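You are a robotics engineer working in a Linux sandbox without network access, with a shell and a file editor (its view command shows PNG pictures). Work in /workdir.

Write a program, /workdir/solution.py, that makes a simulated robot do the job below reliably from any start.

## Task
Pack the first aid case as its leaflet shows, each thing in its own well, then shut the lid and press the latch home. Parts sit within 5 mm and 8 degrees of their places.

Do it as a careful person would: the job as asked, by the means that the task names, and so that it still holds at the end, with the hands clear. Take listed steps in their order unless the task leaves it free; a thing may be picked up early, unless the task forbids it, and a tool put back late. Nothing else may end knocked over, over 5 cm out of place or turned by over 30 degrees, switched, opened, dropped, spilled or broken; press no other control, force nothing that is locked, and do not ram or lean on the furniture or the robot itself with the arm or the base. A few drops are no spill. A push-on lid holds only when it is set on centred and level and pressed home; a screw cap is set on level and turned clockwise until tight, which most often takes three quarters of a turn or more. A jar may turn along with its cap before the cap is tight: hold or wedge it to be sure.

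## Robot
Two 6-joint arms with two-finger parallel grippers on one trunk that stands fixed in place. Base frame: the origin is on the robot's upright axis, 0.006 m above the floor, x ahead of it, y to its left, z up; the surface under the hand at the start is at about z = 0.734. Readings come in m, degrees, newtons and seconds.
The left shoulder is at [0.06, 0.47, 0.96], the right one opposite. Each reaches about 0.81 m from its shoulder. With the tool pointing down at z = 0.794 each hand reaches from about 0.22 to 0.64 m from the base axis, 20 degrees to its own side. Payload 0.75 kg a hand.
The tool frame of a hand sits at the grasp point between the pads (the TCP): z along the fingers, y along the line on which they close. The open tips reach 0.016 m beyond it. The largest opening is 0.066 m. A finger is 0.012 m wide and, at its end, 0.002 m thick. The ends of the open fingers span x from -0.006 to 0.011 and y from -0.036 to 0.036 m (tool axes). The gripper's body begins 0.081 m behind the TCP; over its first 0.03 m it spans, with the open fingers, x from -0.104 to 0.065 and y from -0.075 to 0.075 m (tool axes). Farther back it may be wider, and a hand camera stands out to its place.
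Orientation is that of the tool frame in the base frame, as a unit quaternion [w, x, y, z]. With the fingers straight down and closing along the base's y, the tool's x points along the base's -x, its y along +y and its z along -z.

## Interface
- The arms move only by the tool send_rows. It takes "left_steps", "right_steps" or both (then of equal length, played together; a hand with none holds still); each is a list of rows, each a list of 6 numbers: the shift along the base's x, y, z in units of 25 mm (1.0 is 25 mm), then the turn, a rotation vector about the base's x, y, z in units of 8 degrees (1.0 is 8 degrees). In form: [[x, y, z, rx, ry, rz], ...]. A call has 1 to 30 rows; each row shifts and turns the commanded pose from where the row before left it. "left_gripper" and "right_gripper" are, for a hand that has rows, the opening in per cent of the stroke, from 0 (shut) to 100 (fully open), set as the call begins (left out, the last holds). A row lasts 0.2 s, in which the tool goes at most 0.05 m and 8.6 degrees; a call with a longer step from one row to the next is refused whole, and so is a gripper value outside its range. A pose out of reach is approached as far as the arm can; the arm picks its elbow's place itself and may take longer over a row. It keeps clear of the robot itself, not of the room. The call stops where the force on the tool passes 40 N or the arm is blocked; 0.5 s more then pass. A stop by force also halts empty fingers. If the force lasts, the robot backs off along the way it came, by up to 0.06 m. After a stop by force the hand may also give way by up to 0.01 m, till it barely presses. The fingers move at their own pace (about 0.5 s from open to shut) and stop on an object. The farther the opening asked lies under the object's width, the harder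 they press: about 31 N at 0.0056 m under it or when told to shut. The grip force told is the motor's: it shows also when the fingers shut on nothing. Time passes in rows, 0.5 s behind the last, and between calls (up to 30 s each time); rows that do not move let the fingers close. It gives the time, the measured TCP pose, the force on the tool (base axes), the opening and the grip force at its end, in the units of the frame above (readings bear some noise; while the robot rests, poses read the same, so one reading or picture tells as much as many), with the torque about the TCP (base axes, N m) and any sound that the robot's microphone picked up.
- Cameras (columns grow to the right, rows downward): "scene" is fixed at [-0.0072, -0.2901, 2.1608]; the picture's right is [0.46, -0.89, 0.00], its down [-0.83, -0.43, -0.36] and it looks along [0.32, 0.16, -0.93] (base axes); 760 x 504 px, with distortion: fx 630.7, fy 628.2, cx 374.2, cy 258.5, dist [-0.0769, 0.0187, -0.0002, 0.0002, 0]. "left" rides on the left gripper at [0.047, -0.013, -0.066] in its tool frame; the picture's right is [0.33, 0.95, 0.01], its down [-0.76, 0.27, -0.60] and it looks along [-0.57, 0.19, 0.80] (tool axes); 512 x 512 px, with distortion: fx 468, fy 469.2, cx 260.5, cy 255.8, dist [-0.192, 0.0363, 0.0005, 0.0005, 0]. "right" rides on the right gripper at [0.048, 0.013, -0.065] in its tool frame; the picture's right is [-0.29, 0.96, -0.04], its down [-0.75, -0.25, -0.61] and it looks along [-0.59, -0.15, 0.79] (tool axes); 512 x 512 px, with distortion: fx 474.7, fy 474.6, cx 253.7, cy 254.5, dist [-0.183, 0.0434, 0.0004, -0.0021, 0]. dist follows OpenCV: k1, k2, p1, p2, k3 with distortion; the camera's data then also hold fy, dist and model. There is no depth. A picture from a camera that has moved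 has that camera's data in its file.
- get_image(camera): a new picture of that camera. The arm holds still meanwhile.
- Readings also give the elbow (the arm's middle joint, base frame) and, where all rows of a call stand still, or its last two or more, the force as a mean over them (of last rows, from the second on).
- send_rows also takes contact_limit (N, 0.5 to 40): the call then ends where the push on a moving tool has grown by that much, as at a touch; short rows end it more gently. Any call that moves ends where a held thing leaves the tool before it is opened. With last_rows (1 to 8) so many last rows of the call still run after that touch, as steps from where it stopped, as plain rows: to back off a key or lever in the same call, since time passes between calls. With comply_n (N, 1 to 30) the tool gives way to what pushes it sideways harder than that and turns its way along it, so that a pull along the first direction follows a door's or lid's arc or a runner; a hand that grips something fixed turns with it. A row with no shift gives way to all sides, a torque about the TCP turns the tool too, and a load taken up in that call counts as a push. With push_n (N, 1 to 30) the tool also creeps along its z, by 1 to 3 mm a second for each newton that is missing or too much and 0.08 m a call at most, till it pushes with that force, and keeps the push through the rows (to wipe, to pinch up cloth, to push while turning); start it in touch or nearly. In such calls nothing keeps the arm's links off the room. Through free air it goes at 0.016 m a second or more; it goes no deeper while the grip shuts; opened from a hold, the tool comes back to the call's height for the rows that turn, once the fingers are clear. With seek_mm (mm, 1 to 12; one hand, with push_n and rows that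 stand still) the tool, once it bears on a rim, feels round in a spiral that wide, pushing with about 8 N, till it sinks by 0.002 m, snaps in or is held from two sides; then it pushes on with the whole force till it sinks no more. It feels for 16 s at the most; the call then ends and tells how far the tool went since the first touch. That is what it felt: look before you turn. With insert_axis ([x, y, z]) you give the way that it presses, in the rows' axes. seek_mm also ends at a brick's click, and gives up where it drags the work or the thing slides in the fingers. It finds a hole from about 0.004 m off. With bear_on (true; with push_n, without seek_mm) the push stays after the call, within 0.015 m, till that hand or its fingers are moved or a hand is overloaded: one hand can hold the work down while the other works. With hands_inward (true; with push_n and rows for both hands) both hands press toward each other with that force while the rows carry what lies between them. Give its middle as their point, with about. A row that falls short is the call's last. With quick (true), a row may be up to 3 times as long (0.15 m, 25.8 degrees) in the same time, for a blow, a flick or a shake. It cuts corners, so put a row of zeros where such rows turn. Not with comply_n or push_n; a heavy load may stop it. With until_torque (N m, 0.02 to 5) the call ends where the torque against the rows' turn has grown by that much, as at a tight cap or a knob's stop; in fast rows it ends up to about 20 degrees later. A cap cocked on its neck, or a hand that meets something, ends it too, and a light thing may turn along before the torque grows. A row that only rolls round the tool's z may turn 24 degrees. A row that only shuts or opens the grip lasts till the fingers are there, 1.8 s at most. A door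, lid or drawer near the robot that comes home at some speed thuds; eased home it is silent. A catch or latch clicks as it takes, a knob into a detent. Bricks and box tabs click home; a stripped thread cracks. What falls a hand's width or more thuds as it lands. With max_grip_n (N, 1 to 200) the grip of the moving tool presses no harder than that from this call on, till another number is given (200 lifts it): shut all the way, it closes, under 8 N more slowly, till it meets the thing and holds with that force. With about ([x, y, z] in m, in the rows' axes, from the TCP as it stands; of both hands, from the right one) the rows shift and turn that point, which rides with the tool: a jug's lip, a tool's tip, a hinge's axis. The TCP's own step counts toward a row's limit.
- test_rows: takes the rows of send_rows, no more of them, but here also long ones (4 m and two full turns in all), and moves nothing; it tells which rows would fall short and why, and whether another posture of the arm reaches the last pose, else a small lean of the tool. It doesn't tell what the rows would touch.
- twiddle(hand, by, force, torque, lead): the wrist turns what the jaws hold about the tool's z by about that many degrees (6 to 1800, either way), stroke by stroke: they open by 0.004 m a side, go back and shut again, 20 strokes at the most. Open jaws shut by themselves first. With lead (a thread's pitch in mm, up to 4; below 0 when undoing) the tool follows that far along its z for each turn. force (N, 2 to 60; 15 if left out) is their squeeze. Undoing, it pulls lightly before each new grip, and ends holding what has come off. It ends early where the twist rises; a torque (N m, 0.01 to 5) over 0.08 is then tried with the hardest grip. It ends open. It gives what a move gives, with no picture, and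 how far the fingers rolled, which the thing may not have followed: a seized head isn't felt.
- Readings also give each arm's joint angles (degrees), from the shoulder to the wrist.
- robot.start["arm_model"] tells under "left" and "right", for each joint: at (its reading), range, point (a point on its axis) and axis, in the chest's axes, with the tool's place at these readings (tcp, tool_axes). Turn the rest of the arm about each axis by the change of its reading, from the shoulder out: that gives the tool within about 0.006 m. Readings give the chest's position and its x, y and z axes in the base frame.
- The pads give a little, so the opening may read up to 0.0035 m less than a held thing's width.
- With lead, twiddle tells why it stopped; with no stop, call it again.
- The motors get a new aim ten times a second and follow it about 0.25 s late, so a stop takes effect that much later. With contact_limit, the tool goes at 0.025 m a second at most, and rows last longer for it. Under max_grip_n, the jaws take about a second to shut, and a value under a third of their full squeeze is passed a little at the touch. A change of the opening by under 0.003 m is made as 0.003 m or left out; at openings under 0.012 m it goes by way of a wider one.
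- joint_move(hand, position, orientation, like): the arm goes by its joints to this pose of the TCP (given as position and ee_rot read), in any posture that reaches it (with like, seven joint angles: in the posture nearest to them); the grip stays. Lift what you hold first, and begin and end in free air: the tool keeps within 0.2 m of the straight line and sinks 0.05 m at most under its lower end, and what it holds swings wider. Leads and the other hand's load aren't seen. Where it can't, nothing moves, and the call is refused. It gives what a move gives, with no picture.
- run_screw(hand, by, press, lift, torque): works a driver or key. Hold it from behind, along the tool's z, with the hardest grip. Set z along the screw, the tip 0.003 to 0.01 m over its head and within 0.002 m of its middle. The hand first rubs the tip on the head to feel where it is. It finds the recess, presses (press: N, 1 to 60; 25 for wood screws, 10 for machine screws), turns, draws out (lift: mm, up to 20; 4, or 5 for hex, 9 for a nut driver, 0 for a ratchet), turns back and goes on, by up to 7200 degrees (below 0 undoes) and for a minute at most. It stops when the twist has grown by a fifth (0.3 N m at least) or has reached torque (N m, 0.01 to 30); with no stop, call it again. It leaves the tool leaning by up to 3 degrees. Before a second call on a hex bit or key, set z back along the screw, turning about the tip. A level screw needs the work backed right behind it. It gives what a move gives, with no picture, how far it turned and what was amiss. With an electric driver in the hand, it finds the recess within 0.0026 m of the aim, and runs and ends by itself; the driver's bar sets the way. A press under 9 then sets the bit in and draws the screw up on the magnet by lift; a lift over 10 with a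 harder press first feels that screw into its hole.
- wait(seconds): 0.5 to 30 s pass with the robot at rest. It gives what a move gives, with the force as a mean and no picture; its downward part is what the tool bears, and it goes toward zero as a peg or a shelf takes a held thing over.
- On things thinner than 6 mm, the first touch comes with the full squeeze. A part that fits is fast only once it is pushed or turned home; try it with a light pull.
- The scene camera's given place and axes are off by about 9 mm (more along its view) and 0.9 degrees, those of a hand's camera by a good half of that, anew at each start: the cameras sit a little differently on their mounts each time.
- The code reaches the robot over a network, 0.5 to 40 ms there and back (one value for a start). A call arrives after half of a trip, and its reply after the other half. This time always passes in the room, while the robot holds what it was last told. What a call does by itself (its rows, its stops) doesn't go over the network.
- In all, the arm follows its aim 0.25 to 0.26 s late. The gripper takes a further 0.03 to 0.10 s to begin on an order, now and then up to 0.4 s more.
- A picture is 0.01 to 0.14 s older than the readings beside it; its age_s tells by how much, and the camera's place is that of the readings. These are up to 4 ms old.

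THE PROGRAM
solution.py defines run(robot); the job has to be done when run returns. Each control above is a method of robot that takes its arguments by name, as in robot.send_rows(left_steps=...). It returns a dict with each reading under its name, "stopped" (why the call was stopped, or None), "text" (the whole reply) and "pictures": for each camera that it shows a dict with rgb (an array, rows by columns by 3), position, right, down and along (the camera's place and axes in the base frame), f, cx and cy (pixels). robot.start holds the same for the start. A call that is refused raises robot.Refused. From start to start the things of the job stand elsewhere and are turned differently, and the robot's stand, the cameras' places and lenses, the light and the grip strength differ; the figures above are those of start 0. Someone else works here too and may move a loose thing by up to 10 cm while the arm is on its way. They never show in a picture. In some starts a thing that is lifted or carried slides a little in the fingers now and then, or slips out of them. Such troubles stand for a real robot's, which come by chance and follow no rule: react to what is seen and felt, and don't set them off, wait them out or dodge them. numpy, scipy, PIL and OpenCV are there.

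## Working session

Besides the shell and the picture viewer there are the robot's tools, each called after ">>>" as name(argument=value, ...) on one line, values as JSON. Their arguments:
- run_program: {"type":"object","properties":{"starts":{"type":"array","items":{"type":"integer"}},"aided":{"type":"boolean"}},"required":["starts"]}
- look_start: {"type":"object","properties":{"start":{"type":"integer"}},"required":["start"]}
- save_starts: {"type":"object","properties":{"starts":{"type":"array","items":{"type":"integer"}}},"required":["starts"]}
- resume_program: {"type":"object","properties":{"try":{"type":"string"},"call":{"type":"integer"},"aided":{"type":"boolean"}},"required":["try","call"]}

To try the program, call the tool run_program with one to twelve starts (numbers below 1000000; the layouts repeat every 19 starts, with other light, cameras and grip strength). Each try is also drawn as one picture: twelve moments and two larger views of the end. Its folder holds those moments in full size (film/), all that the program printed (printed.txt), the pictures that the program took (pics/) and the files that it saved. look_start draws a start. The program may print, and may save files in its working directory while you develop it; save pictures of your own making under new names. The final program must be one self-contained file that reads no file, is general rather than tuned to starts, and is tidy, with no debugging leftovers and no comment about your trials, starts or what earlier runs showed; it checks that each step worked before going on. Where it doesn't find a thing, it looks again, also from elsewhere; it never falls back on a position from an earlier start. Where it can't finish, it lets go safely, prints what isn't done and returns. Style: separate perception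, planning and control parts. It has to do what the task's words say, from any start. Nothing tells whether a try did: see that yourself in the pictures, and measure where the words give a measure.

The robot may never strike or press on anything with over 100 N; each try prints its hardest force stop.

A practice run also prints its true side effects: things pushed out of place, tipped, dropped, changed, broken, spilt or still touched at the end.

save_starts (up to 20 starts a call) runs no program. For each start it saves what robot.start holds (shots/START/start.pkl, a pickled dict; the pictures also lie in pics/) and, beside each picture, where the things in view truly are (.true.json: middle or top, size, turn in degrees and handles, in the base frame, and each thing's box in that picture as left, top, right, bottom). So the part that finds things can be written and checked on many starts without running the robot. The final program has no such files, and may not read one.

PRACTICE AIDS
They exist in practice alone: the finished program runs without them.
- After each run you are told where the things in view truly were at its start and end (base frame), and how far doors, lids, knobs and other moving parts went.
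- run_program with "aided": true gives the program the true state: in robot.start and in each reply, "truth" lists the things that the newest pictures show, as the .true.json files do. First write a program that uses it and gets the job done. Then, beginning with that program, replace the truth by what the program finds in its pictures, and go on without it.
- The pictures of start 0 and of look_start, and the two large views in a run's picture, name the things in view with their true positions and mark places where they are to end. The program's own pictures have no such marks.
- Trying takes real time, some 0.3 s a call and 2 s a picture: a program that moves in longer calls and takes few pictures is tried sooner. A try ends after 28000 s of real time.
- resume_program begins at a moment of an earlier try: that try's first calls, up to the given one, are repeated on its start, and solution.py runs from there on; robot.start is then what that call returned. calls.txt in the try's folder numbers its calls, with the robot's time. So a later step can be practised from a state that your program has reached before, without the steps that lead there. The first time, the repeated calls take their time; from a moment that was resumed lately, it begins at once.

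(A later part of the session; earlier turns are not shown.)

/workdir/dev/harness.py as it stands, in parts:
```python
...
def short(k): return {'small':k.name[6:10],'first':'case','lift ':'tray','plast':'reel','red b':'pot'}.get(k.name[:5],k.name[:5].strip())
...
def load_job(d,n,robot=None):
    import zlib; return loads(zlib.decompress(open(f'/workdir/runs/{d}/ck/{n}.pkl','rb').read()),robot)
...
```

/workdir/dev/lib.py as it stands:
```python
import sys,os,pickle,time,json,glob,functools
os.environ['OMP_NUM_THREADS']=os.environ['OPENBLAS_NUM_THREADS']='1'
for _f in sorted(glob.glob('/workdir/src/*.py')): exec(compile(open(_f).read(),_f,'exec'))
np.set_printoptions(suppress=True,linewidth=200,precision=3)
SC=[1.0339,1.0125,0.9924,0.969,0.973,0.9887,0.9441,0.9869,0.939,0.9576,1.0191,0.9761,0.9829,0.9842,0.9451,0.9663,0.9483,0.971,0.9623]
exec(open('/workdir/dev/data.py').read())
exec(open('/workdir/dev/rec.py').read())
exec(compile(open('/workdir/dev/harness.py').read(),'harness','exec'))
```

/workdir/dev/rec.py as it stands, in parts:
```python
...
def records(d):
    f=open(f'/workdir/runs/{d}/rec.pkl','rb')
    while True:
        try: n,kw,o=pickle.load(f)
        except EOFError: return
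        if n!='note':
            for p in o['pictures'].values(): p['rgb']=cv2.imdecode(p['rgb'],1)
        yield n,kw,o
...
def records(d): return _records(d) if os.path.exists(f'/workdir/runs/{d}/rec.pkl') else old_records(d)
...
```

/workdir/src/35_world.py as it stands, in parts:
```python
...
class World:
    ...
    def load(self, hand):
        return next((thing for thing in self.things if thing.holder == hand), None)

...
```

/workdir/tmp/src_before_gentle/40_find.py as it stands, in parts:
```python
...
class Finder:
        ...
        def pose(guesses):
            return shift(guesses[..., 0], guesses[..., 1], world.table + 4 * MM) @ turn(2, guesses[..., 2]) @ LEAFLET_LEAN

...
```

>>> run_program(starts=[3811,3812,3813,3814,3815,3816,3818], aided=true)

```text
start 3811: the program ran to its end; ended at 1453 s after 591 calls; force stops 0; side effects: none; picture: runs/060_start3811/film.png
truly, at the start (base frame, m): first aid case middle [0.47, 0.072, 0.786], turned -96.0 degrees; white dressing carton middle [0.594, -0.361, 0.757], turned 164.0 degrees; purple lozenge carton middle [0.451, 0.488, 0.764], turned -175.0 degrees; yellow plaster carton middle [0.617, 0.377, 0.777], turned -4.0 degrees; small saline bottle middle [0.417, 0.254, 0.797], turned -152.0 degrees; small antiseptic bottle middle [0.316, 0.435, 0.797], turned -73.0 degrees; red balm pot middle [0.537, -0.228, 0.761], turned 59.0 degrees; long crepe bandage middle [0.492, 0.358, 0.753]; long crepe bandage middle [0.525, 0.306, 0.753]; lift out tray middle [0.38, -0.185, 0.753], turned -124.0 degrees; short crepe bandage middle [0.348, 0.346, 0.752]; plaster tape reel middle [0.559, -0.142, 0.753], turned 152.0 degrees; plaster tape reel middle [0.508, -0.166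, 0.753], turned -91.0 degrees; green latch middle [0.621, 0.057, 1.001], turned to 70.0 degrees (shut 0.0, open 80.0); case lid middle [0.607, 0.059, 0.905], turned to 110.0 degrees (shut 0.0, open 110.0); green case handle middle [0.613, 0.057, 0.877], turned to 0.0 degrees (shut 0.0, open 90.0)
truly, at the end (base frame, m): first aid case middle [0.357, 0.038, 0.786], turned -83.0 degrees; white dressing carton middle [0.343, 0.127, 0.762], turned 98.0 degrees; yellow plaster carton middle [0.362, -0.018, 0.782], turned 97.0 degrees; small saline bottle middle [0.404, -0.058, 0.802], turned -63.0 degrees; small antiseptic bottle middle [0.33, -0.067, 0.802], turned 27.0 degrees; red balm pot middle [0.315, 0.068, 0.767], turned 78.0 degrees; long crepe bandage middle [0.406, 0.027, 0.792]; long crepe bandage middle [0.356, 0.021, 0.792]; long crepe bandage middle [0.307, 0.014, 0.793]; lift out tray middle [0.346, 0.105, 0.816], turned -83.0 degrees; short crepe bandage middle [0.351, 0.068, 0.818]; plaster tape reel middle [0.308, 0.119, 0.82], turned 142.0 degrees; plaster tape reel middle [0.38, 0.13, 0.82], turned -122.0 degrees
truly, parts that move: green latch turns from 0 (shut) to 80 (open) degrees: 70 at the start, -0 to 70 on the way, -0 at the end; case lid turns from 0 (shut) to 110 (open) degrees: 110 at the start, -0 to 110 on the way, -0 at the end; green case handle turns from 0 (shut) to 90 (open) degrees: 0 at the start, 0 to 0.1 on the way, -0 at the end
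DONE 591 283

start 3812: the program ran to its end; ended at 2287 s after 920 calls; force stops 0; side effects: none; picture: runs/060_start3812/film.png
truly, at the start (base frame, m): first aid case middle [0.469, -0.17, 0.78], turned -89.0 degrees; white dressing carton middle [0.503, -0.454, 0.75], turned 107.0 degrees; purple lozenge carton middle [0.3, 0.036, 0.757], turned 166.0 degrees; yellow plaster carton middle [0.47, 0.261, 0.77], turned 10.0 degrees; small saline bottle middle [0.594, 0.16, 0.79], turned -122.0 degrees; small antiseptic bottle middle [0.612, -0.116, 0.79], turned 146.0 degrees; red balm pot middle [0.591, -0.292, 0.754], turned 76.0 degrees; long crepe bandage middle [0.283, -0.155, 0.746]; long crepe bandage middle [0.564, 0.033, 0.746]; long crepe bandage middle [0.348, 0.256, 0.746]; lift out tray middle [0.334, -0.397, 0.746], turned -94.0 degrees; short crepe bandage middle [0.351, -0.632, 0.745]; plaster tape reel middle [0.374, 0.206, 0.746], turned -126.0 degrees; plaster tape reel middle [0.529, -0.605, 0.746], turned 57.0 degrees; green latch middle [0.622, -0.168, 0.996], turned to 70.0 degrees (shut 0.0, open 80.0); case lid middle [0.608, -0.168, 0.899], turned to 110.0 degrees (shut 0.0, open 110.0)
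truly, at the end (base frame, m): first aid case middle [0.351, -0.169, 0.78], turned -102.0 degrees; white dressing carton middle [0.367, -0.082, 0.755], turned -102.0 degrees; purple lozenge carton middle [0.387, -0.141, 0.763], turned 78.0 degrees; yellow plaster carton middle [0.338, -0.223, 0.776], turned -103.0 degrees; small saline bottle middle [0.366, -0.277, 0.796], turned 50.0 degrees; small antiseptic bottle middle [0.288, -0.26, 0.796], turned 57.0 degrees; red balm pot middle [0.323, -0.125, 0.76], turned -133.0 degrees; long crepe bandage middle [0.296, -0.174, 0.786]; long crepe bandage middle [0.345, -0.185, 0.786]; long crepe bandage middle [0.393, -0.194, 0.786]; lift out tray middle [0.364, -0.101, 0.81], turned -102.0 degrees; short crepe bandage middle [0.356, -0.14, 0.812]; plaster tape reel middle [0.331, -0.075, 0.813], turned 151.0 degrees; plaster tape reel middle [0.404, -0.089, 0.813], turned -176.0 degrees; green case handle middle [0.372, -0.175, 0.874], turned to -0.0 degrees (shut 0.0, open 90.0); case lid middle [0.348, -0.168, 0.859], turned to -0.0 degrees (shut 0.0, open 110.0)
truly, parts that move: green latch turns from 0 (shut) to 80 (open) degrees: 70 at the start, -0 to 70.2 on the way, -0 at the end; case lid turns from 0 (shut) to 110 (open) degrees: 110 at the start, -0 to 110 on the way, -0 at the end; green case handle turns from 0 (shut) to 90 (open) degrees: 0 at the start, 0 to 0.2 on the way, -0 at the end
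206:not found: small antiseptic bottle@['search'] | DONE | purpl 1.1,0.3,-0.6/90.0! 920 331

start 3813: the program ran to its end; ended at 1487 s after 618 calls; force stops 0; side effects: none; picture: runs/060_start3813/film.png
truly, at the start (base frame, m): first aid case middle [0.518, 0.025, 0.797], turned -178.0 degrees; white dressing carton middle [0.389, -0.481, 0.767], turned -54.0 degrees; purple lozenge carton middle [0.366, -0.165, 0.774], turned 34.0 degrees; yellow plaster carton middle [0.529, -0.178, 0.787], turned 148.0 degrees; small saline bottle middle [0.285, 0.341, 0.807], turned 61.0 degrees; small antiseptic bottle middle [0.299, 0.045, 0.807], turned 121.0 degrees; red balm pot middle [0.653, -0.36, 0.771], turned 68.0 degrees; long crepe bandage middle [0.334, 0.17, 0.763]; long crepe bandage middle [0.389, 0.375, 0.763]; long crepe bandage middle [0.524, 0.402, 0.763]; lift out tray middle [0.372, -0.304, 0.763], turned -91.0 degrees; short crepe bandage middle [0.58, -0.271, 0.762]; plaster tape reel middle [0.437, 0.209, 0.763], turned 164.0 degrees; plaster tape reel middle [0.569, 0.236, 0.763], turned 134.0 degrees; green latch middle [0.523, -0.128, 1.013], turned to 70.0 degrees (shut 0.0, open 80.0); case lid middle [0.523, -0.114, 0.916], turned to 110.0 degrees (shut 0.0, open 110.0)
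truly, at the end (base frame, m): first aid case middle [0.424, -0.07, 0.797], turned -165.0 degrees; white dressing carton middle [0.511, -0.044, 0.772], turned 15.0 degrees; purple lozenge carton middle [0.466, -0.09, 0.779], turned -165.0 degrees; yellow plaster carton middle [0.368, -0.082, 0.793], turned 14.0 degrees; small saline bottle middle [0.336, -0.131, 0.813], turned 170.0 degrees; small antiseptic bottle middle [0.315, -0.056, 0.813], turned -103.0 degrees; red balm pot middle [0.449, -0.024, 0.777], turned 106.0 degrees; long crepe bandage middle [0.395, -0.023, 0.803]; long crepe bandage middle [0.42, -0.12, 0.803]; long crepe bandage middle [0.408, -0.073, 0.803]; lift out tray middle [0.49, -0.05, 0.827], turned -165.0 degrees; short crepe bandage middle [0.45, -0.061, 0.829]; plaster tape reel middle [0.517, -0.081, 0.83], turned -158.0 degrees; plaster tape reel middle [0.5, -0.009, 0.83], turned 139.0 degrees
truly, parts that move: green latch turns from 0 (shut) to 80 (open) degrees: 70 at the start, -0 to 70 on the way, -0 at the end; case lid turns from 0 (shut) to 110 (open) degrees: 110 at the start, -0 to 110 on the way, -0 at the end; green case handle turns from 0 (shut) to 90 (open) degrees: 0 at the start, 0 to 0.1 on the way, -0 at the end
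DONE 618 292

start 3814: the program ran to its end; ended at 1767 s after 703 calls; force stops 0; side effects: none; picture: runs/060_start3814/film.png
truly, at the start (base frame, m): first aid case middle [0.554, -0.037, 0.795], turned 172.0 degrees; white dressing carton middle [0.36, -0.471, 0.766], turned 131.0 degrees; purple lozenge carton middle [0.441, 0.213, 0.773], turned -26.0 degrees; yellow plaster carton middle [0.729, 0.225, 0.786], turned 150.0 degrees; small saline bottle middle [0.582, 0.43, 0.805], turned 81.0 degrees; small antiseptic bottle middle [0.422, 0.445, 0.805], turned -7.0 degrees; red balm pot middle [0.34, -0.364, 0.77], turned 114.0 degrees; long crepe bandage middle [0.338, 0.188, 0.763]; long crepe bandage middle [0.535, 0.163, 0.763]; long crepe bandage middle [0.343, 0.348, 0.763]; lift out tray middle [0.478, -0.234, 0.762], turned 89.0 degrees; short crepe bandage middle [0.588, -0.4, 0.761]; plaster tape reel middle [0.448, -0.417, 0.762], turned -15.0 degrees; plaster tape reel middle [0.488, 0.346, 0.762], turned 174.0 degrees; green latch middle [0.534, -0.183, 1.003], turned to 70.0 degrees (shut 0.0, open 80.0); case lid middle [0.536, -0.17, 0.909], turned to 110.0 degrees (shut 0.0, open 110.0)
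truly, at the end (base frame, m): first aid case middle [0.402, -0.051, 0.795], turned -174.0 degrees; white dressing carton middle [0.489, -0.04, 0.771], turned -174.0 degrees; purple lozenge carton middle [0.44, -0.076, 0.778], turned 6.0 degrees; yellow plaster carton middle [0.348, -0.055, 0.791], turned 6.0 degrees; small saline bottle middle [0.307, -0.096, 0.81], turned -4.0 degrees; small antiseptic bottle middle [0.3, -0.021, 0.81], turned -141.0 degrees; red balm pot middle [0.432, -0.012, 0.775], turned -79.0 degrees; long crepe bandage middle [0.381, -0.002, 0.8]; long crepe bandage middle [0.385, -0.052, 0.8]; long crepe bandage middle [0.39, -0.098, 0.8]; lift out tray middle [0.467, -0.042, 0.823], turned -174.0 degrees; short crepe bandage middle [0.429, -0.044, 0.826]; plaster tape reel middle [0.489, -0.076, 0.827], turned -164.0 degrees; plaster tape reel middle [0.481, -0.004, 0.827], turned 13.0 degrees
truly, parts that move: green latch turns from 0 (shut) to 80 (open) degrees: 70 at the start, -0 to 70 on the way, -0 at the end; case lid turns from 0 (shut) to 110 (open) degrees: 110 at the start, -0 to 110 on the way, -0 at the end; green case handle turns from 0 (shut) to 90 (open) degrees: 0 at the start, 0 to 0.1 on the way, -0 at the end
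223:stopped in row 4 (left hand): the held thing left @['follow', '_send'] | 240:the yellow plaster carton is not where it should b@['verify'] | DONE | yello -408.2,-237.5,-5.5/36.0! 703 322

start 3815: the program ran to its end; ended at 915 s after 359 calls; force stops 0; side effects: none; picture: runs/060_start3815/film.png
truly, at the start (base frame, m): first aid case middle [0.558, -0.021, 0.786], turned -80.0 degrees; white dressing carton middle [0.398, -0.338, 0.757], turned 99.0 degrees; purple lozenge carton middle [0.33, -0.031, 0.764], turned -13.0 degrees; yellow plaster carton middle [0.516, 0.164, 0.777], turned 126.0 degrees; small saline bottle middle [0.512, 0.406, 0.797], turned -160.0 degrees; small antiseptic bottle middle [0.358, 0.326, 0.797], turned -73.0 degrees; red balm pot middle [0.486, -0.292, 0.762], turned -32.0 degrees; long crepe bandage middle [0.595, 0.321, 0.754]; long crepe bandage middle [0.41, 0.068, 0.754]; long crepe bandage middle [0.43, 0.37, 0.754]; lift out tray middle [0.368, -0.194, 0.754], turned -109.0 degrees; short crepe bandage middle [0.425, 0.272, 0.752]; plaster tape reel middle [0.446, -0.501, 0.753], turned -155.0 degrees; plaster tape reel middle [0.604, -0.292, 0.753], turned -92.0 degrees; case lid middle [0.692, 0.003, 0.904], turned to 110.0 degrees (shut 0.0, open 110.0); green latch middle [0.706, 0.006, 0.999], turned to 70.0 degrees (shut 0.0, open 80.0)
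truly, at the end (base frame, m): first aid case middle [0.383, -0.026, 0.786], turned -91.0 degrees; white dressing carton middle [0.381, 0.062, 0.763], turned -91.0 degrees; purple lozenge carton middle [0.414, 0.01, 0.769], turned -91.0 degrees; yellow plaster carton middle [0.378, -0.081, 0.783], turned -91.0 degrees; small saline bottle middle [0.512, 0.406, 0.797], turned -160.0 degrees; small antiseptic bottle middle [0.358, 0.326, 0.797], turned -73.0 degrees; red balm pot middle [0.347, 0.01, 0.767], turned -60.0 degrees; long crepe bandage middle [0.38, -0.042, 0.793]; long crepe bandage middle [0.429, -0.044, 0.793]; long crepe bandage middle [0.43, 0.37, 0.754]; lift out tray middle [0.583, -0.528, 0.754], turned 30.0 degrees; short crepe bandage middle [0.425, 0.272, 0.752]; plaster tape reel middle [0.446, -0.501, 0.753], turned -155.0 degrees; plaster tape reel middle [0.604, -0.292, 0.753], turned -92.0 degrees; case lid middle [0.519, -0.028, 0.904], turned to 110.0 degrees (shut 0.0, open 110.0); green case handle middle [0.525, -0.03, 0.876], turned to 0.1 degrees (shut 0.0, open 90.0)
truly, parts that move: case lid turns from 0 (shut) to 110 (open) degrees: 110 at the start, 110 to 110 on the way, 110 at the end; green latch turns from 0 (shut) to 80 (open) degrees: 70 at the start, 70 to 70 on the way, 70 at the end; green case handle turns from 0 (shut) to 90 (open) degrees: 0 at the start, 0 to 0.1 on the way, 0.1 at the end
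359:no hand can get at the next piece of work@[] | 359:no hand can get at the next piece of work@[] | 359:no hand can get at the next piece of work@[] | 359:no hand can get at the next piece of work@[] | 359:no hand can get at the next piece of work@[] | 359:no hand can get at the next piece of work@[] | 359:no hand can get at the next piece of work@[] 359 247

start 3816: the program ran to its end; ended at 675 s after 260 calls; force stops 0; side effects: none; picture: runs/060_start3816/film.png
truly, at the start (base frame, m): first aid case middle [0.515, -0.041, 0.783], turned 4.0 degrees; white dressing carton middle [0.355, -0.528, 0.755], turned 4.0 degrees; purple lozenge carton middle [0.268, -0.502, 0.761], turned 180.0 degrees; yellow plaster carton middle [0.469, 0.212, 0.774], turned 108.0 degrees; small saline bottle middle [0.493, 0.135, 0.793], turned 74.0 degrees; small antiseptic bottle middle [0.639, 0.375, 0.793], turned 161.0 degrees; red balm pot middle [0.68, 0.171, 0.759], turned -15.0 degrees; long crepe bandage middle [0.325, 0.137, 0.751]; long crepe bandage middle [0.608, 0.257, 0.751]; long crepe bandage middle [0.503, 0.354, 0.751]; lift out tray middle [0.359, -0.284, 0.751], turned -8.0 degrees; short crepe bandage middle [0.378, 0.276, 0.749]; plaster tape reel middle [0.456, -0.333, 0.75], turned -41.0 degrees; plaster tape reel middle [0.533, -0.405, 0.75], turned 86.0 degrees; green latch middle [0.504, 0.106, 0.992], turned to 70.0 degrees (shut 0.0, open 80.0); case lid middle [0.505, 0.093, 0.898], turned to 110.0 degrees (shut 0.0, open 110.0)
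truly, at the end (base frame, m): first aid case middle [0.401, 0.015, 0.783], turned -9.0 degrees; white dressing carton middle [0.316, 0.025, 0.76], turned -9.0 degrees; purple lozenge carton middle [0.356, -0.407, 0.752], turned 179.0 degrees; yellow plaster carton middle [0.469, 0.212, 0.774], turned 108.0 degrees; small saline bottle middle [0.28, -0.128, 0.793], turned 39.0 degrees; small antiseptic bottle middle [0.639, 0.375, 0.793], turned 161.0 degrees; red balm pot middle [0.361, -0.015, 0.764], turned 3.0 degrees; long crepe bandage middle [0.342, 0.378, 0.751]; long crepe bandage middle [0.608, 0.257, 0.751]; long crepe bandage middle [0.503, 0.354, 0.751]; lift out tray middle [0.359, -0.284, 0.751], turned -8.0 degrees; short crepe bandage middle [0.378, 0.276, 0.749]; plaster tape reel middle [0.456, -0.333, 0.75], turned -41.0 degrees; plaster tape reel middle [0.533, -0.405, 0.75], turned 86.0 degrees; case lid middle [0.421, 0.147, 0.898], turned to 110.0 degrees (shut 0.0, open 110.0); green case handle middle [0.423, 0.153, 0.871], turned to 0.0 degrees (shut 0.0, open 90.0)
truly, parts that move: green latch turns from 0 (shut) to 80 (open) degrees: 70 at the start, 70 to 70 on the way, 70 at the end; case lid turns from 0 (shut) to 110 (open) degrees: 110 at the start, 110 to 110 on the way, 110 at the end; green case handle turns from 0 (shut) to 90 (open) degrees: 0 at the start, 0 to 0 on the way, 0 at the end
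184:stopped in row 15 (right hand): the held thing lef@['follow', '_send'] | 185:the purple lozenge carton is not where it should b@['inspect_load'] | 210:stopped in row 6 (left hand): the held thing left @['follow', '_send'] | 211:the red balm pot is not where it should be@['inspect_load'] | 260:no hand can get at the next piece of work@[] | 260:no hand can get at the next piece of work@[] | 260:no hand can get at the next piece of work@[] | 260:no hand can get at the next piece of work@[] | 260:no hand can get at the next piece of work@[] | 260:no hand can get at the next piece of work@[] | purpl -16.8,-559.7,12.5/10.0! | pot 284.1,232.1,10.9/0.0! 260 585

start 3818: the program ran to its end; ended at 1507 s after 611 calls; force stops 0; side effects: none; picture: runs/060_start3818/film.png
truly, at the start (base frame, m): first aid case middle [0.466, -0.052, 0.778], turned -89.0 degrees; white dressing carton middle [0.612, -0.419, 0.749], turned -4.0 degrees; purple lozenge carton middle [0.556, 0.37, 0.756], turned 92.0 degrees; yellow plaster carton middle [0.571, 0.299, 0.769], turned -43.0 degrees; small saline bottle middle [0.603, 0.1, 0.789], turned 48.0 degrees; small antiseptic bottle middle [0.606, 0.17, 0.789], turned 26.0 degrees; red balm pot middle [0.395, -0.308, 0.754], turned -22.0 degrees; long crepe bandage middle [0.479, 0.178, 0.746]; long crepe bandage middle [0.294, 0.239, 0.746]; long crepe bandage middle [0.353, 0.166, 0.746]; lift out tray middle [0.474, -0.49, 0.745], turned 120.0 degrees; short crepe bandage middle [0.601, -0.231, 0.744]; plaster tape reel middle [0.28, 0.311, 0.745], turned 113.0 degrees; plaster tape reel middle [0.604, -0.167, 0.745], turned 110.0 degrees; green latch middle [0.616, -0.049, 0.99], turned to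 70.0 degrees (shut 0.0, open 80.0); case lid middle [0.602, -0.049, 0.895], turned to 110.0 degrees (shut 0.0, open 110.0)
truly, at the end (base frame, m): first aid case middle [0.392, -0.055, 0.778], turned -89.0 degrees; white dressing carton middle [0.386, 0.035, 0.754], turned 91.0 degrees; purple lozenge carton middle [0.42, -0.019, 0.761], turned 91.0 degrees; yellow plaster carton middle [0.389, -0.11, 0.774], turned 92.0 degrees; small saline bottle middle [0.428, -0.153, 0.794], turned 61.0 degrees; small antiseptic bottle middle [0.353, -0.156, 0.794], turned 41.0 degrees; red balm pot middle [0.354, -0.021, 0.759], turned -132.0 degrees; long crepe bandage middle [0.438, -0.07, 0.784]; long crepe bandage middle [0.341, -0.071, 0.784]; long crepe bandage middle [0.39, -0.071, 0.784]; lift out tray middle [0.388, 0.013, 0.808], turned -89.0 degrees; short crepe bandage middle [0.388, -0.024, 0.809]; plaster tape reel middle [0.424, 0.034, 0.811], turned -26.0 degrees; plaster tape reel middle [0.352, 0.031, 0.811], turned 40.0 degrees
truly, parts that move: green latch turns from 0 (shut) to 80 (open) degrees: 70 at the start, -0 to 70 on the way, -0 at the end; case lid turns from 0 (shut) to 110 (open) degrees: 110 at the start, -0 to 110 on the way, -0 at the end; green case handle turns from 0 (shut) to 90 (open) degrees: 0 at the start, 0 to 0 on the way, -0 at the end
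196:the yellow plaster carton sits badly in the finger@['carry_out', 'place'] | DONE | yello -404.9,190.0,16.7/46.0! 611 285
```

```bash
cd /workdir; cat src/*.py > solution.py; for d in runs/060_*; do echo "== $d"; grep -E "DONE short|SETBACK" $d/log.txt | cut -c1-150; grep -B25 "DONE short . seat" $d/log.txt | grep "release at"; grep -o "TRUE [a-z]* [^ ]*" $d/log.txt | cut -c6- | tr '\n' ';'; echo; done
```

```text
== runs/060_start3811
[487] DONE short l seat c8 [-1.4 -0.3 0.1 / 1.3] TRUE short -1.0,0.5,-0.3/2.2 ''
[480]  release at 0.4 -0.3 27.4 2.1 tilt 2.5
white -0.4,-0.1,-1.7/1.0;purpl -1.8,1.9,-1.4/1.0;pot -0.0,-0.2,-0.9/0.0;yello -0.7,1.2,-1.9/0.0;long -0.5,0.2,-2.5/0.0;long -0.6,-0.0,-1.5/0.0;long 0.4,0.6,-1.5/0.0;sali -1.1,0.4,-1.7/0.0;anti -1.3,2.0,-1.7/0.0;tray -1.3,0.3,-0.0/0.0;short -1.0,0.5,-0.3/2.2;reel -1.4,0.1,1.1/0.0;reel 0.7,0.7,1.1/0.0;
== runs/060_start3812
[206] SETBACK not found: small antiseptic bottle ['search']
[821] DONE short r seat c8 [1.1 1.3 0.3 / 2.4] TRUE short 1.0,1.3,0.6/2.3 ''
[814]  release at 0.5 -0.6 24.8 0.5 tilt 7.5
white 1.8,0.5,-1.8/0.0;purpl 1.1,0.3,-0.6/90.0!;pot -1.2,0.4,-1.1/0.0;yello -0.8,1.5,-1.2/0.0;long -0.7,-1.2,-1.8/0.0;long 0.2,1.4,-1.8/0.0;long -0.3,1.6,-1.8/0.0;sali 0.3,2.2,-1.2/0.0;anti -0.1,0.0,-1.2/0.0;tray -1.2,1.5,0.4/0.0;short 1.0,1.3,0.6/2.3;reel -0.9,0.7,1.0/0.0;reel 0.6,0.3,1.0/0.0;
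== runs/060_start3813
[519] DONE short r seat c9 [2.4 1.0 0.4 / 2.7] TRUE short 1.8,0.5,0.5/2.3 ''
[512]  release at 0.5 0.8 21.0 1.9 tilt 3.1
white -0.4,0.4,-1.9/0.0;purpl 0.6,1.1,-1.7/0.0;pot -0.0,-1.0,-1.1/0.0;yello 0.8,0.0,-1.2/1.0;long 0.3,-0.3,-1.9/0.0;long -0.3,1.7,-1.9/0.0;long -0.6,0.6,-1.9/0.0;sali -1.3,0.2,-1.3/0.0;anti -0.4,0.1,-1.3/0.0;tray -0.8,0.7,0.3/0.0;short 1.8,0.5,0.5/2.3;reel 1.3,-0.1,1.0/0.0;reel -0.9,-0.0,1.0/0.0;
== runs/060_start3814
[223] SETBACK stopped in row 4 (left hand): the held thing left the tool; the commanded pose is now the measured one ['carry_out', 'place', 'withdraw'
[240] SETBACK the yellow plaster carton is not where it should be ['verify']
[598] DONE short r seat c9 [1.2 -1.6 0.5 / 0.4] TRUE short 1.0,-1.0,1.2/4.2 ''
[591]  release at 0.7 0.4 19.6 1.0 tilt 4.9
white 0.1,0.9,-0.9/0.0;purpl -0.6,0.9,-0.4/0.0;pot 0.7,-0.1,-1.0/0.0;yello -408.2,-237.5,-5.5/36.0!;yello -0.0,1.2,-0.5/0.0;long 1.0,-0.2,-1.7/0.0;long 1.2,2.1,-0.7/0.0;long -0.1,0.4,-1.7/0.0;sali 1.1,0.3,-0.7/0.0;anti 0.3,-0.3,-0.7/0.0;tray -0.3,-0.3,0.4/0.0;short 1.0,-1.0,1.2/4.2;reel 0.3,0.6,1.6/0.0;reel 0.7,-0.8,1.6/0.0;
== runs/060_start3815
[359] SETBACK no hand can get at the next piece of work []
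[359] SETBACK no hand can get at the next piece of work []
[359] SETBACK no hand can get at the next piece of work []
[359] SETBACK no hand can get at the next piece of work []
[359] SETBACK no hand can get at the next piece of work []
[359] SETBACK no hand can get at the next piece of work []
[359] SETBACK no hand can get at the next piece of work []
white 0.8,-0.6,-0.4/0.0;purpl -1.2,1.8,-1.1/0.0;pot 0.0,-0.3,-0.6/0.0;yello -0.3,-1.1,-0.4/0.0;long 1.0,-0.4,-0.9/0.0;long -0.1,0.2,-0.9/0.0;
== runs/060_start3816
[184] SETBACK stopped in row 15 (right hand): the held thing left the tool; the commanded pose is now the measured one ['carry_out', 'place', 'go', 'f
[185] SETBACK the purple lozenge carton is not where it should be ['inspect_load']
[210] SETBACK stopped in row 6 (left hand): the held thing left the tool; the commanded pose is now the measured one ['carry_out', 'place', 'go', 'fol
[211] SETBACK the red balm pot is not where it should be ['inspect_load']
[260] SETBACK no hand can get at the next piece of work []
[260] SETBACK no hand can get at the next piece of work []
[260] SETBACK no hand can get at the next piece of work []
[260] SETBACK no hand can get at the next piece of work []
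[260] SETBACK no hand can get at the next piece of work []
[260] SETBACK no hand can get at the next piece of work []
white 1.5,-0.6,-1.0/0.0;purpl -16.8,-559.7,12.5/10.0!;pot 284.1,232.1,10.9/0.0!;pot -0.1,-0.2,-1.1/0.0;
== runs/060_start3818
[196] SETBACK the yellow plaster carton sits badly in the fingers ['carry_out', 'place']
[515] DONE short r seat c12 [-0.8 -0.7 -0.5 / 0.8] TRUE short -0.8,-0.6,-0.1/0.0 ''
[507]  release at 1.0 -1.6 22.1 1.2 tilt 8.8
white -1.8,-1.5,-1.3/0.0;purpl -0.3,1.1,-1.0/0.0;pot 0.6,-0.2,-0.5/0.0;yello -404.9,190.0,16.7/46.0!;yello -0.2,-0.1,-1.3/1.0;long -1.3,0.2,-1.7/0.0;long -0.1,1.6,-1.7/0.0;long -1.0,2.0,-1.7/0.0;sali -1.2,0.2,-0.8/0.0;anti 0.5,1.1,-0.8/0.0;tray -1.5,1.1,1.0/0.0;short -0.8,-0.6,-0.1/0.0;reel -1.4,-0.8,1.3/0.0;reel 0.3,0.5,1.3/0.0;
```

```bash
cd /workdir; sed -n 65,242p src/55_tasks.py
```

```text
    def straddle(self, among, pose):
        """Strike off those of these options whose open fingers would come down on the thing at a pose."""
        tips = np.reshape([finger_points(side, STROKE, np.arange(-40, 17, 8)) for side in (-1, 1)], (-1, 3))
        tips, blocks = carry(inverse(pose) @ self.tool[among], tips), self.kind.shape.blocks
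        gap = block_distance(tips[:, :, None] - blocks[:, :3], blocks[:, 3:]).min((1, 2), initial=1)
        self.cost[among] += np.where(gap > 5 * MM, 0, np.inf)

    def usable(self, k):
        """Is there a way out with the thing? If not, the option is struck off."""
        world = self.motion.world
        load = carry(inverse(self.tool[k]) @ self.poses[self.pose[k]], thin_out(self.kind.shape.skin, 150) * world.scale)
        if self.motion.way_out(Body(world, HANDS[self.hand[k]], self.width[k], load), self.obstacles, self.tool[k]) is None:
            self.cost[k] = np.inf
        return np.isfinite(self.cost[k])

    def cheapest(self, among=True):
        for _ in range(60):
            ranking = np.where(among, self.cost, np.inf)
            if not np.isfinite(ranking).any():
                break
            k = ranking.argmin()
            if not self.checked[k]:
                self.check(ranking)
            elif self.usable(k):
                return k
        return None

    def chain(self, starts, goals):
        """First pick, first place and cost of the cheapest moves from one of the starts to a goal."""
        for _ in range(80):
            table = np.full((len(self.poses), self.holds), np.inf)
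            np.minimum.at(table, (self.pose, self.hold), self.cost)
            come, come_holding = self._spread(table, starts)
            go, go_holding = self._spread(table, goals)
            picking = come[self.pose] + self.cost + go_holding[self.hold]
            placing = come_holding[self.hold] + self.cost + go[self.pose]
            ranking = np.minimum(picking, placing)
            if not np.isfinite(ranking).any():
                break
            if not self.checked[ranking < ranking.min() + 1e-6].all():
                self.check(ranking)
                continue
            pick = np.where(starts[self.pose], picking, np.inf).argmin()
            place = np.where((self.hold == self.hold[pick]) & ~starts[self.pose], placing, np.inf).argmin()
            if self.usable(pick) and self.usable(place):
                return pick, place, picking[pick]
        return None

    @staticmethod
    def _spread(table, ends):
        """Least cost between the ends and each pose, and between them and each hold."""
        poses = np.where(ends, 0, np.inf)
        for _ in range(3):
            holds = (poses[:, None] + table).min(0)
            poses = np.minimum(poses, (holds + table).min(1) + SET_DOWN)
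        return poses, (poses[:, None] + table).min(0)


class PackingPlanner:
    """Decides which hand takes which thing how, and where it puts it."""

    def __init__(self, world, motion):
        self.world, self.motion = world, motion

    def options(self, kind, obstacles, poses, costs=0.0, plays=PICK_PLAY):
        grasps = Grasps(scaled(kind.grasps.poses, self.world.scale), kind.grasps.widths * self.world.scale, kind.grasps.costs)
        blank = np.zeros(len(poses))
        return Options(self.motion, obstacles, kind, grasps, HANDS, np.array(poses), costs + blank, plays + blank)

    def releases(self, goal):
        """The poses at which a thing may be let go for a goal, with their costs and plays."""
        if not isinstance(goal, Seat):
            poses = goal.reshape(-1, 4, 4)
            return poses, np.zeros(len(poses)), np.full(len(poses), PICK_PLAY)
        poses, costs = goal.releases()
        return self.world.holder_pose(goal) @ scaled(poses, self.world.scale), costs, np.full(len(costs), goal.kind.release)

    def spots(self, thing, obstacles, rests, margin=0.012):
        """Free poses for a thing on the table, within reach of either hand or of both."""
        world, kind = self.world, thing.kind
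        grid = np.mgrid[-0.31:0.2:0.015, -0.55:0.5:0.015, 0:1].reshape(3, -1).T
        places = carry(shift(z=world.table) @ world.desk, grid)
        low, high = (obstacles.room(places + height * Z) for height in (0.02, 0.11))
        low = np.minimum(low, DESK[0] + grid[:, 0] + 0.01) - np.sort(kind.shape.half)[1]
        free = np.where(low > margin, np.minimum(low, 0.06) / 0.06 + np.minimum(high, 0.12) / 0.24, -np.inf)
        spans = [np.linalg.norm((places - SHOULDER[hand])[:, :2], axis=1) for hand in HANDS]
        left, right = (np.maximum(np.abs(span - 0.42) - 0.12, 0) ** 2 / 0.12 ** 2 for span in spans)
        chosen = []
        for stretch, count in ((left + right, 5), (left + 0.04 * right, 2), (right + 0.04 * left, 2)):
            for _ in range(count):
                chosen.append(places[np.argmax(free - stretch)])
                free[np.linalg.norm(places - chosen[-1], axis=1) < 0.05] = -np.inf
        poses = []
        for rest in rests:
            turns = [0] if kind.round and rest[2, 2] > 0.5 else range(0, 360 if kind is TRAY else 180, 30)
            poses += [shift(*place) @ turn(2, a * DEG) @ scaled(rest, world.scale) for place in chosen for a in turns]
        points = world.points(thing, np.array(poses), 40)
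        on_desk = np.all(np.abs(carry(inverse(world.desk), points)[..., :2]) < DESK - 0.015, (1, 2))
        return np.array(poses)[on_desk & (obstacles.room(points).min(1) > margin)]

    def skews(self, thing):
        """Poses into which the closing jaws would turn a thing that they can't meet squarely."""
        kind, here = thing.kind, self.world.pose(thing)
        upright, top = abs(here[2, 2]) > 0.7, shift(z=kind.shape.half[2] - 0.01)
        if kind is TRAY or (kind.round and upright):
            return []
        return [shift(*here[:3, 3]) @ turn(2, spin * DEG) @ scaled(here, 0) @ top @ turn(1, lean * DEG) @ inverse(top)
                for spin in (0, -25, 25) for lean in (0, -22, 22)[:1 + 2 * upright]][1:]

    def _move(self, thing, skews, stops, goals, seat=None, nudged=()):
        """The first move of the best chain, by way of any stops, to one of the goals."""
        poses, costs, plays = goals
        here = self.world.pose(thing)
        role = np.repeat(range(4), (1, len(skews), len(stops), len(poses)))
        options = self.options(thing.kind, Obstacles.around(self.world, [thing, *nudged]), [here, *skews, *stops, *poses],
                               np.r_[np.where(role == 1, SKEWED, 0)[role < 3], costs],
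                               np.r_[np.where(role == 1, STROKE, PICK_PLAY)[role < 3], plays])
        options.straddle(role[options.pose] == 1, here)
        found = options.chain(role < 2, role == 3)
        if found is None:
            return None
        pick, place, cost = found
        start, end = options.pose[[pick, place]]
        return Move(thing, HANDS[options.hand[pick]], *inverse(options.poses[[0, start]]) @ options.tool[pick],
                    options.width[pick], seat if seat and role[end] == 3 else options.poses[end], cost, nudged)

    def towards(self, thing, seat, nudged=()):
        """The next move that brings a thing nearer to its seat, or None."""
        move = self._move(thing, [], [], self.releases(seat), seat, nudged)
        for rests, enough in ((thing.kind.rests[:1], 12), (thing.kind.rests, HOPELESS))[:2 - thing.kind.soft]:
            if move and move.cost < enough:
                break
            stops = self.spots(thing, Obstacles.around(self.world, [thing]), rests)
            move = self._move(thing, self.skews(thing), stops, self.releases(seat), seat, nudged) or move
        return move

    def aside(self, thing, reserved):
        """A move of a thing to a spot away from the reserved shapes, where it can be taken up again."""
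        obstacles = Obstacles.around(self.world, [thing], extra=reserved)
        poses = self.spots(thing, obstacles, thing.kind.rests[:1], 0.033)
        if not len(poses):
            return None
        later, costs = self.options(thing.kind, obstacles, poses), np.full(len(poses), np.inf)
        later.check(later.cost + self.motion.random.uniform(0, 3, len(later.cost)), 3000)
        far = int(self.world.pose(self.world.first(CASE))[1, 3] > 0)
        np.minimum.at(costs, later.pose[later.checked], (later.cost + (later.hand == far))[later.checked])
        return self._move(thing, self.skews(thing), [], (poses, costs, np.full(len(poses), PICK_PLAY)))

    def pairs(self):
        """The empty seats of the leaflet's first unfinished step, each with the things that fit it."""
        world = self.world
        step = next(step for step in STEPS if not all(world.filled(seat) for seat in step))
        return {seat: [thing for thing in world.all(seat.kind) if not thing.seat] for seat in step if not world.filled(seat)}

    def packing_move(self):
        for seat, things in self.pairs().items():
            moves = [move for thing in things if (move := self.towards(thing, seat))]
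            if moves:
                return min(moves, key=lambda move: move.cost)
        return None

    def freeing_move(self):
        """A move that frees a hemmed-in thing from its neighbour, or None."""
        world = self.world
        for seat, things in self.pairs().items():
            for thing in things:
                gaps = {other: np.linalg.norm(world.points(thing)[:, None] - world.points(other), axis=-1).min()
                        for other in world.loose() if other is not thing}
                near = sorted(gaps, key=gaps.get)[:3]
                for count, other in enumerate(near, 1):
                    move = self.towards(thing, seat, near[:count])
                    if move:
                        reserved = [(HAND, world.pose(thing) @ move.grip, 1)]
                        move = self.aside(other, reserved) or (move if gaps[other] < 0.02 else None)
                    if move:
                        return move
        return None
```

```bash
cd /workdir && grep -E "purpl. [lr] |MOVE purp|DONE purp" runs/060_start3812/log.txt | cut -c1-140; python3 - <<'E'
exec(open('dev/lib.py').read())
last=None; k=0
for n,kw,o in records('060_start3812'):
    k+=n!='note'
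    if n=='get_image':
        for t in o.get('truth') or []:
            if 'purple' in t['name']:
                s={a:b for a,b in t.items() if a not in('box','boxes','name','corners')}
                if (s.get('tilt'),s.get('size'))!=last and (not last or abs(s.get('tilt',0)-(last[0] or 0))>20): print(k,str(s)[:230]); last=(s.get('tilt'),s.get('size'))
print(k,str(s)[:230])
import glob,json
seen={}
for f in glob.glob('shots/*/pics/*.true.json'):
    j=json.load(open(f)); j=j if isinstance(j,list) else next(v for v in j.values() if isinstance(v,list))
    for t in j:
        if 'purple' in t['name']: seen[int(f.split('/')[1])]=(t.get('tilt'),t.get('size'))
for s in sorted(seen,key=lambda s:(s%19,s)): print(s,seen[s],end='; ')
E
```

```text
[426] MOVE purpl l seat c8 grip (-0.0 21.4 24.1 | 97.5 -97.5 45.5) cpu 232
[455] DONE purpl l seat c8 [0.9 1.1 -2.0 / 1.9] TRUE purpl 1.1,0.3,-0.6/90.0! ''
8 {'centre': [0.3, 0.036, 0.757], 'size': [0.029, 0.05, 0.048], 'yaw': 166.0, 'tilt': 0, 'foot_top_z': [0.733, 0.781]}
441 {'centre': [0.388, -0.127, 0.84], 'size': [0.029, 0.05, 0.048], 'yaw': 79.0, 'tilt': 91, 'foot_top_z': [0.813, 0.867]}
921 {'centre': [0.387, -0.141, 0.763], 'size': [0.029, 0.05, 0.048], 'yaw': 78.0, 'tilt': 90, 'foot_top_z': [0.738, 0.788]}
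0 (0, [0.031, 0.053, 0.051]); 19 (0, [0.031, 0.053, 0.051]); 1 (0, [0.03, 0.052, 0.05]); 2 (0, [0.029, 0.051, 0.049]); 3 (0, [0.029, 0.05, 0.048]); 4 (0, [0.029, 0.05, 0.048]); 5 (0, [0.029, 0.051, 0.049]); 6 (0, [0.028, 0.048, 0.047]); 7 (0, [0.029, 0.051, 0.049]); 8 (0, [0.028, 0.048, 0.046]); 9 (0, [0.028, 0.049, 0.047]); 10 (0, [0.03, 0.052, 0.05]); 11 (0, [0.029, 0.05, 0.048]); 12 (0, [0.029, 0.05, 0.048]); 13 (0, [0.029, 0.05, 0.048]); 14 (0, [0.028, 0.048, 0.047]); 15 (0, [0.029, 0.05, 0.048]); 16 (0, [0.028, 0.049, 0.047]); 17 (0, [0.029, 0.05, 0.048]); 18 (0, [0.028, 0.049, 0.047]); 
```

```bash
cd /workdir && python3 - <<'E'
exec(open('dev/lib.py').read())
import glob
for d in sorted(glob.glob('runs/048_*')+glob.glob('runs/060_*')):
    d=d[5:]; ns=sorted(int(f[:-4]) for f in os.listdir(f'runs/{d}/ck')); w=load_job(d,ns[0]).world
    print(d,ns[0],[(short(t.kind),w.pose(t)[2,:3].round(1).tolist()) for t in w.things if not t.kind.soft and w.pose(t)[2,2]<.9])
E
sed -n 250,400p src/40_find.py
```

```text
048_start1011 64 []
048_start1012 69 []
048_start1015 91 []
048_start1016 70 []
048_start1017 99 []
048_start1024 102 []
060_start3811 72 []
060_start3812 206 [('purpl', [0.0, 1.0, 0.0])]
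060_start3813 70 []
060_start3814 105 []
060_start3815 75 []
060_start3816 69 []
060_start3818 74 []
        """Strike from the views the colours that these shapes, with their poses and scales, account for."""
        for view in views:
            camera = inverse(self.world.camera(view))
            for shape, pose, scale in placed:
                pose = scaled(camera @ pose, 1 / scale)
                u, v = view.cells(carry(pose, shape.skin))
                cells = np.mgrid[u.min():u.max():2, v.min():v.max():2].reshape(2, -1).T
                depth, _, colour = shape.cast(inverse(pose)[:3, 3], view.picture.rays(2 * cells) @ pose[:3, :3])
                (u, v), colour = cells[np.isfinite(depth)].T, colour[np.isfinite(depth)]
                used = np.zeros_like(view.classes)
                used[v, u, palette_odds(chroma(colour)).argmax(1)] = used[v, u, IN_VIEW] = 1
                view.classes[cv2.dilate(used, np.ones((3, 3))) > 0] = 0

    def _candidates(self, kind, views, fallen_at):
        """The most promising poses of a kind, by its colours alone."""
        world, pattern, random, tumbled = self.world, self.patterns[kind], self.random, fallen_at is not None
        cameras = [world.camera(view) for view in views]
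        key = np.bincount(pattern.colours,
                          np.where(pattern.colours == IS_WHITE, 0.01, 1 + 9 * (pattern.colours == IS_YELLOW))).argmax()
        rests = scaled(np.array(kind.rests), world.scale)
        seeds = [np.zeros((0, 4, 4))]
        for view, camera in zip(views, cameras):
            cells = np.argwhere(view.classes[..., key] > 150)[:, ::-1]
            spots = on_plane(camera, view.picture.rays(2 * cells), world.table + 0.05)
            on_desk = np.all(np.abs(carry(inverse(world.desk), spots)[:, :2]) < DESK, 1)
            cells = cells[np.linalg.norm((spots - fallen_at)[:, :2], axis=1) < 0.18 if tumbled else on_desk]
            if len(cells) < 12:
                continue
            count = 6000 if tumbled else 1500
            poses = turn(2, random.uniform(0, 2 * np.pi, count)) @ rests[random.integers(-len(rests), len(rests), count).clip(0)]
            poses[:, 2, 3] += world.table
            if tumbled:
                poses = shift(z=random.uniform(0, 0.1, count)) @ poses @ to_pose(
                    random.normal(size=(count, 6)) * doubt(0, 0, 0, 25, 25, 25))
            marks = carry(poses, random.choice(pattern.points[pattern.colours == key], (count, 1)) * world.scale)[:, 0]
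            poses[:, :3, 3] += on_plane(camera, view.picture.rays(2 * random.choice(cells, count)), marks[:, 2:]) - marks
            seeds.append(poses[np.argsort(-pattern.score(view, camera, poses, world.scale, tumbled))[:count // 15]])

        def score(poses):
            scores = [pattern.score(view, camera, poses, world.scale, tumbled) for view, camera in zip(views, cameras)]
            tipped = np.abs(np.abs(poses[:, 2, 2]) - abs(rests[0, 2, 2]))
            return np.average(np.sort(scores, 0)[:-4:-1], 0, (5, 3, 2)[:len(views)]) - 0.1 * tipped * (not tumbled)

        def vary(poses, noise):
            steps = noise * doubt(6, 6, 6 * tumbled, 15 * tumbled, 15 * tumbled, 15)
            return shift(*np.moveaxis(poses[:, :3, 3], -1, 0)) @ to_pose(steps) @ scaled(poses, 0)

        def distinct(poses, scores, most):
            chosen = []
            for pose in poses[np.argsort(-scores)[:(scores > 0.2).sum()]]:
                if len(chosen) < most and all(offset(kind, pose, other) > 0.02 for other in chosen):
                    chosen.append(pose)
            return np.array(chosen)

        seeds = np.concatenate(seeds)
        seeds = distinct(seeds, score(seeds), 40 if tumbled else 14)
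        return distinct(*climb(score, seeds, vary, 6 + 14 * tumbled, random, 12), 20 if tumbled else 7) if len(seeds) else []

    def _try(self, kind, pose, views, spread):
        """How well the best views show the thing near this pose, and the pose that they give."""
        world, pattern = self.world, self.patterns[kind]
        with world.supposing():
            thing = world.add(kind, pose, spread)
            merits = [pattern.score(view, world.camera(view), pose[None], world.scale)[0] for view in views]
            best, marks = [views[k] for k in np.argsort(merits)[:-4:-1]], []
            for view in best:
                world.forget_drift(view.hand)
                match = self.eyes.examine(view, thing)
                if match and match.score > 0.2 and match.share > 0.3:
                    world.absorb(view, thing, match)
                    marks.append(match.score * match.colour)
            fitted = shift(*pose[:3, 3]) @ to_pose(world.state[thing.slot]) @ scaled(pose, 0)
        usual = abs(abs(pose[2, 2]) - abs(kind.rests[0][2, 2])) < 0.5
        return sum(sorted(marks)[-2:]) / min(len(views), 2) * (1 if usual else 0.7), fitted

    def things(self, kinds, views, spread, fallen_at=None):
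        """Adds to the world those of the kinds (one entry for each thing) that the views show.

        They rest on the bare table, unless they have fallen at a given place: there they may lie anyhow.
        """
        world, wanted, found, tumbled = self.world, list(kinds), [], fallen_at is not None
        if not views:
            return found
        views = [View(view.hand, view.picture, view.stances, classify(view.picture)) for view in views]
        known = [(thing.kind.shape, world.pose(thing)) for thing in world.things] + world.covers()
        self._use_up(views, [(*pair, world.scale) for pair in known] + ([(*world.leaflet, 1)] if world.leaflet else []))
        for rank in range(3):  # other things have white parts, so the white carton comes last
            group = [kind for kind in dict.fromkeys(kinds) if {TRAY: 0, WHITE_CARTON: 2}.get(kind, 1) == rank]
            trials = [(*self._try(kind, pose @ turn(2, spin), views, spread), kind) for kind in group
                      for pose in self._candidates(kind, views, fallen_at) for spin in (0, np.pi)[:1 + (kind is TRAY)]]
            for mark, pose, kind in sorted(trials, key=lambda trial: -trial[0]):
                free = not any(self._overlap(kind, pose, thing, tumbled) for thing in world.things)
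                if mark > 0.4 * kind.proof and kind in wanted and free:
                    wanted.remove(kind)
                    found.append(world.add(kind, pose @ turn(2, kind.round * tumbled * heading(pose[2, :2])), spread / 2))
                    self._use_up(views, [(kind.shape, pose, world.scale)])
        return found

    def moved_case(self, view):
        """Looks for the case, with all that is in it, some way from where it was; tells whether it is found."""
        world, case = self.world, self.world.first(CASE)
        before, spread = world.pose(case), doubt(18, 18, 0.3, 0.1, 0.1, 7)

        def mark(pose):
            with world.supposing():
                world.put(case, pose, spread)
                match = self.eyes.examine(view, case)
                return match.score * min(match.count / 300, 1) if match else 0

        grid = np.mgrid[-0.1:0.11:0.05, -0.1:0.11:0.05, -36:37:18].reshape(3, -1)
        best = max(before @ shift(*grid[:2]) @ turn(2, grid[2] * DEG), key=mark)
        if mark(best) < 0.42:
            return False
        world.put(case, best, spread)
        return self.eyes.confirm(view, case)

    def covers(self, view):
        """Measures by the latch how far it and the lid stand open; tells whether the view shows it."""
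        world, case, fits = self.world, self.world.first(CASE), [(0.42, None)]
        for lids, angle in itertools.product((np.arange(116) * DEG, np.array([world.lid])), np.arange(0, 81, 10) * DEG):
            poses = world.within(CASE, latch_pose(lids, angle))
            guess = poses[self.patterns[LATCH].score(view, world.camera(view), poses, world.scale).argmax()]
            with world.supposing():
                thing = world.add(LATCH, guess, doubt(0.7, 2, 2, 6, 0.2, 0.2), case)
                if (match := self.eyes.examine(view, thing)) and match.share > 0.6:
                    world.absorb(view, thing, match)
                    fits.append((match.score * min(match.colour / 0.6, 1), inverse(world.pose(case)) @ world.pose(thing)))
        pose = max(fits, key=lambda fit: fit[0])[1]
        if pose is not None:
            world.lid, world.latch = np.maximum(cover_angles(scaled(pose, 1 / world.scale)), 0)
        return pose is not None

    def _overlap(self, kind, pose, thing, tumbled):
        blocks = (CASE_BULK if thing.kind is CASE and not tumbled else thing.kind.shape).blocks
        core = kind.shape.middle + (kind.shape.skin[:100] - kind.shape.middle) * np.linspace(0, 0.7, 100)[:, None]
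        points = carry(scaled(inverse(self.world.pose(thing)) @ pose, 1 / self.world.scale), core)
        return block_distance(points[:, None] - blocks[:, :3], blocks[:, 3:]).min() < -0.8 * MM


def offset(kind, a, b):
    """About how far a thing's outer parts move between two poses, apart from its symmetry."""
    return np.linalg.norm(a[:3, 3] - b[:3, 3]) + twist(kind, a, b) * kind.shape.reach


def twist(kind, a, b):
    """The angle between two poses of a thing, apart from its symmetry."""
    turns = (inverse(a) @ b @ kind.symmetry)[:, :3, :3]
    return np.arccos(np.clip((turns[:, 2, 2] if kind.round else (np.trace(turns, 0, 1, 2) - 1) / 2).max(), -1, 1))
```

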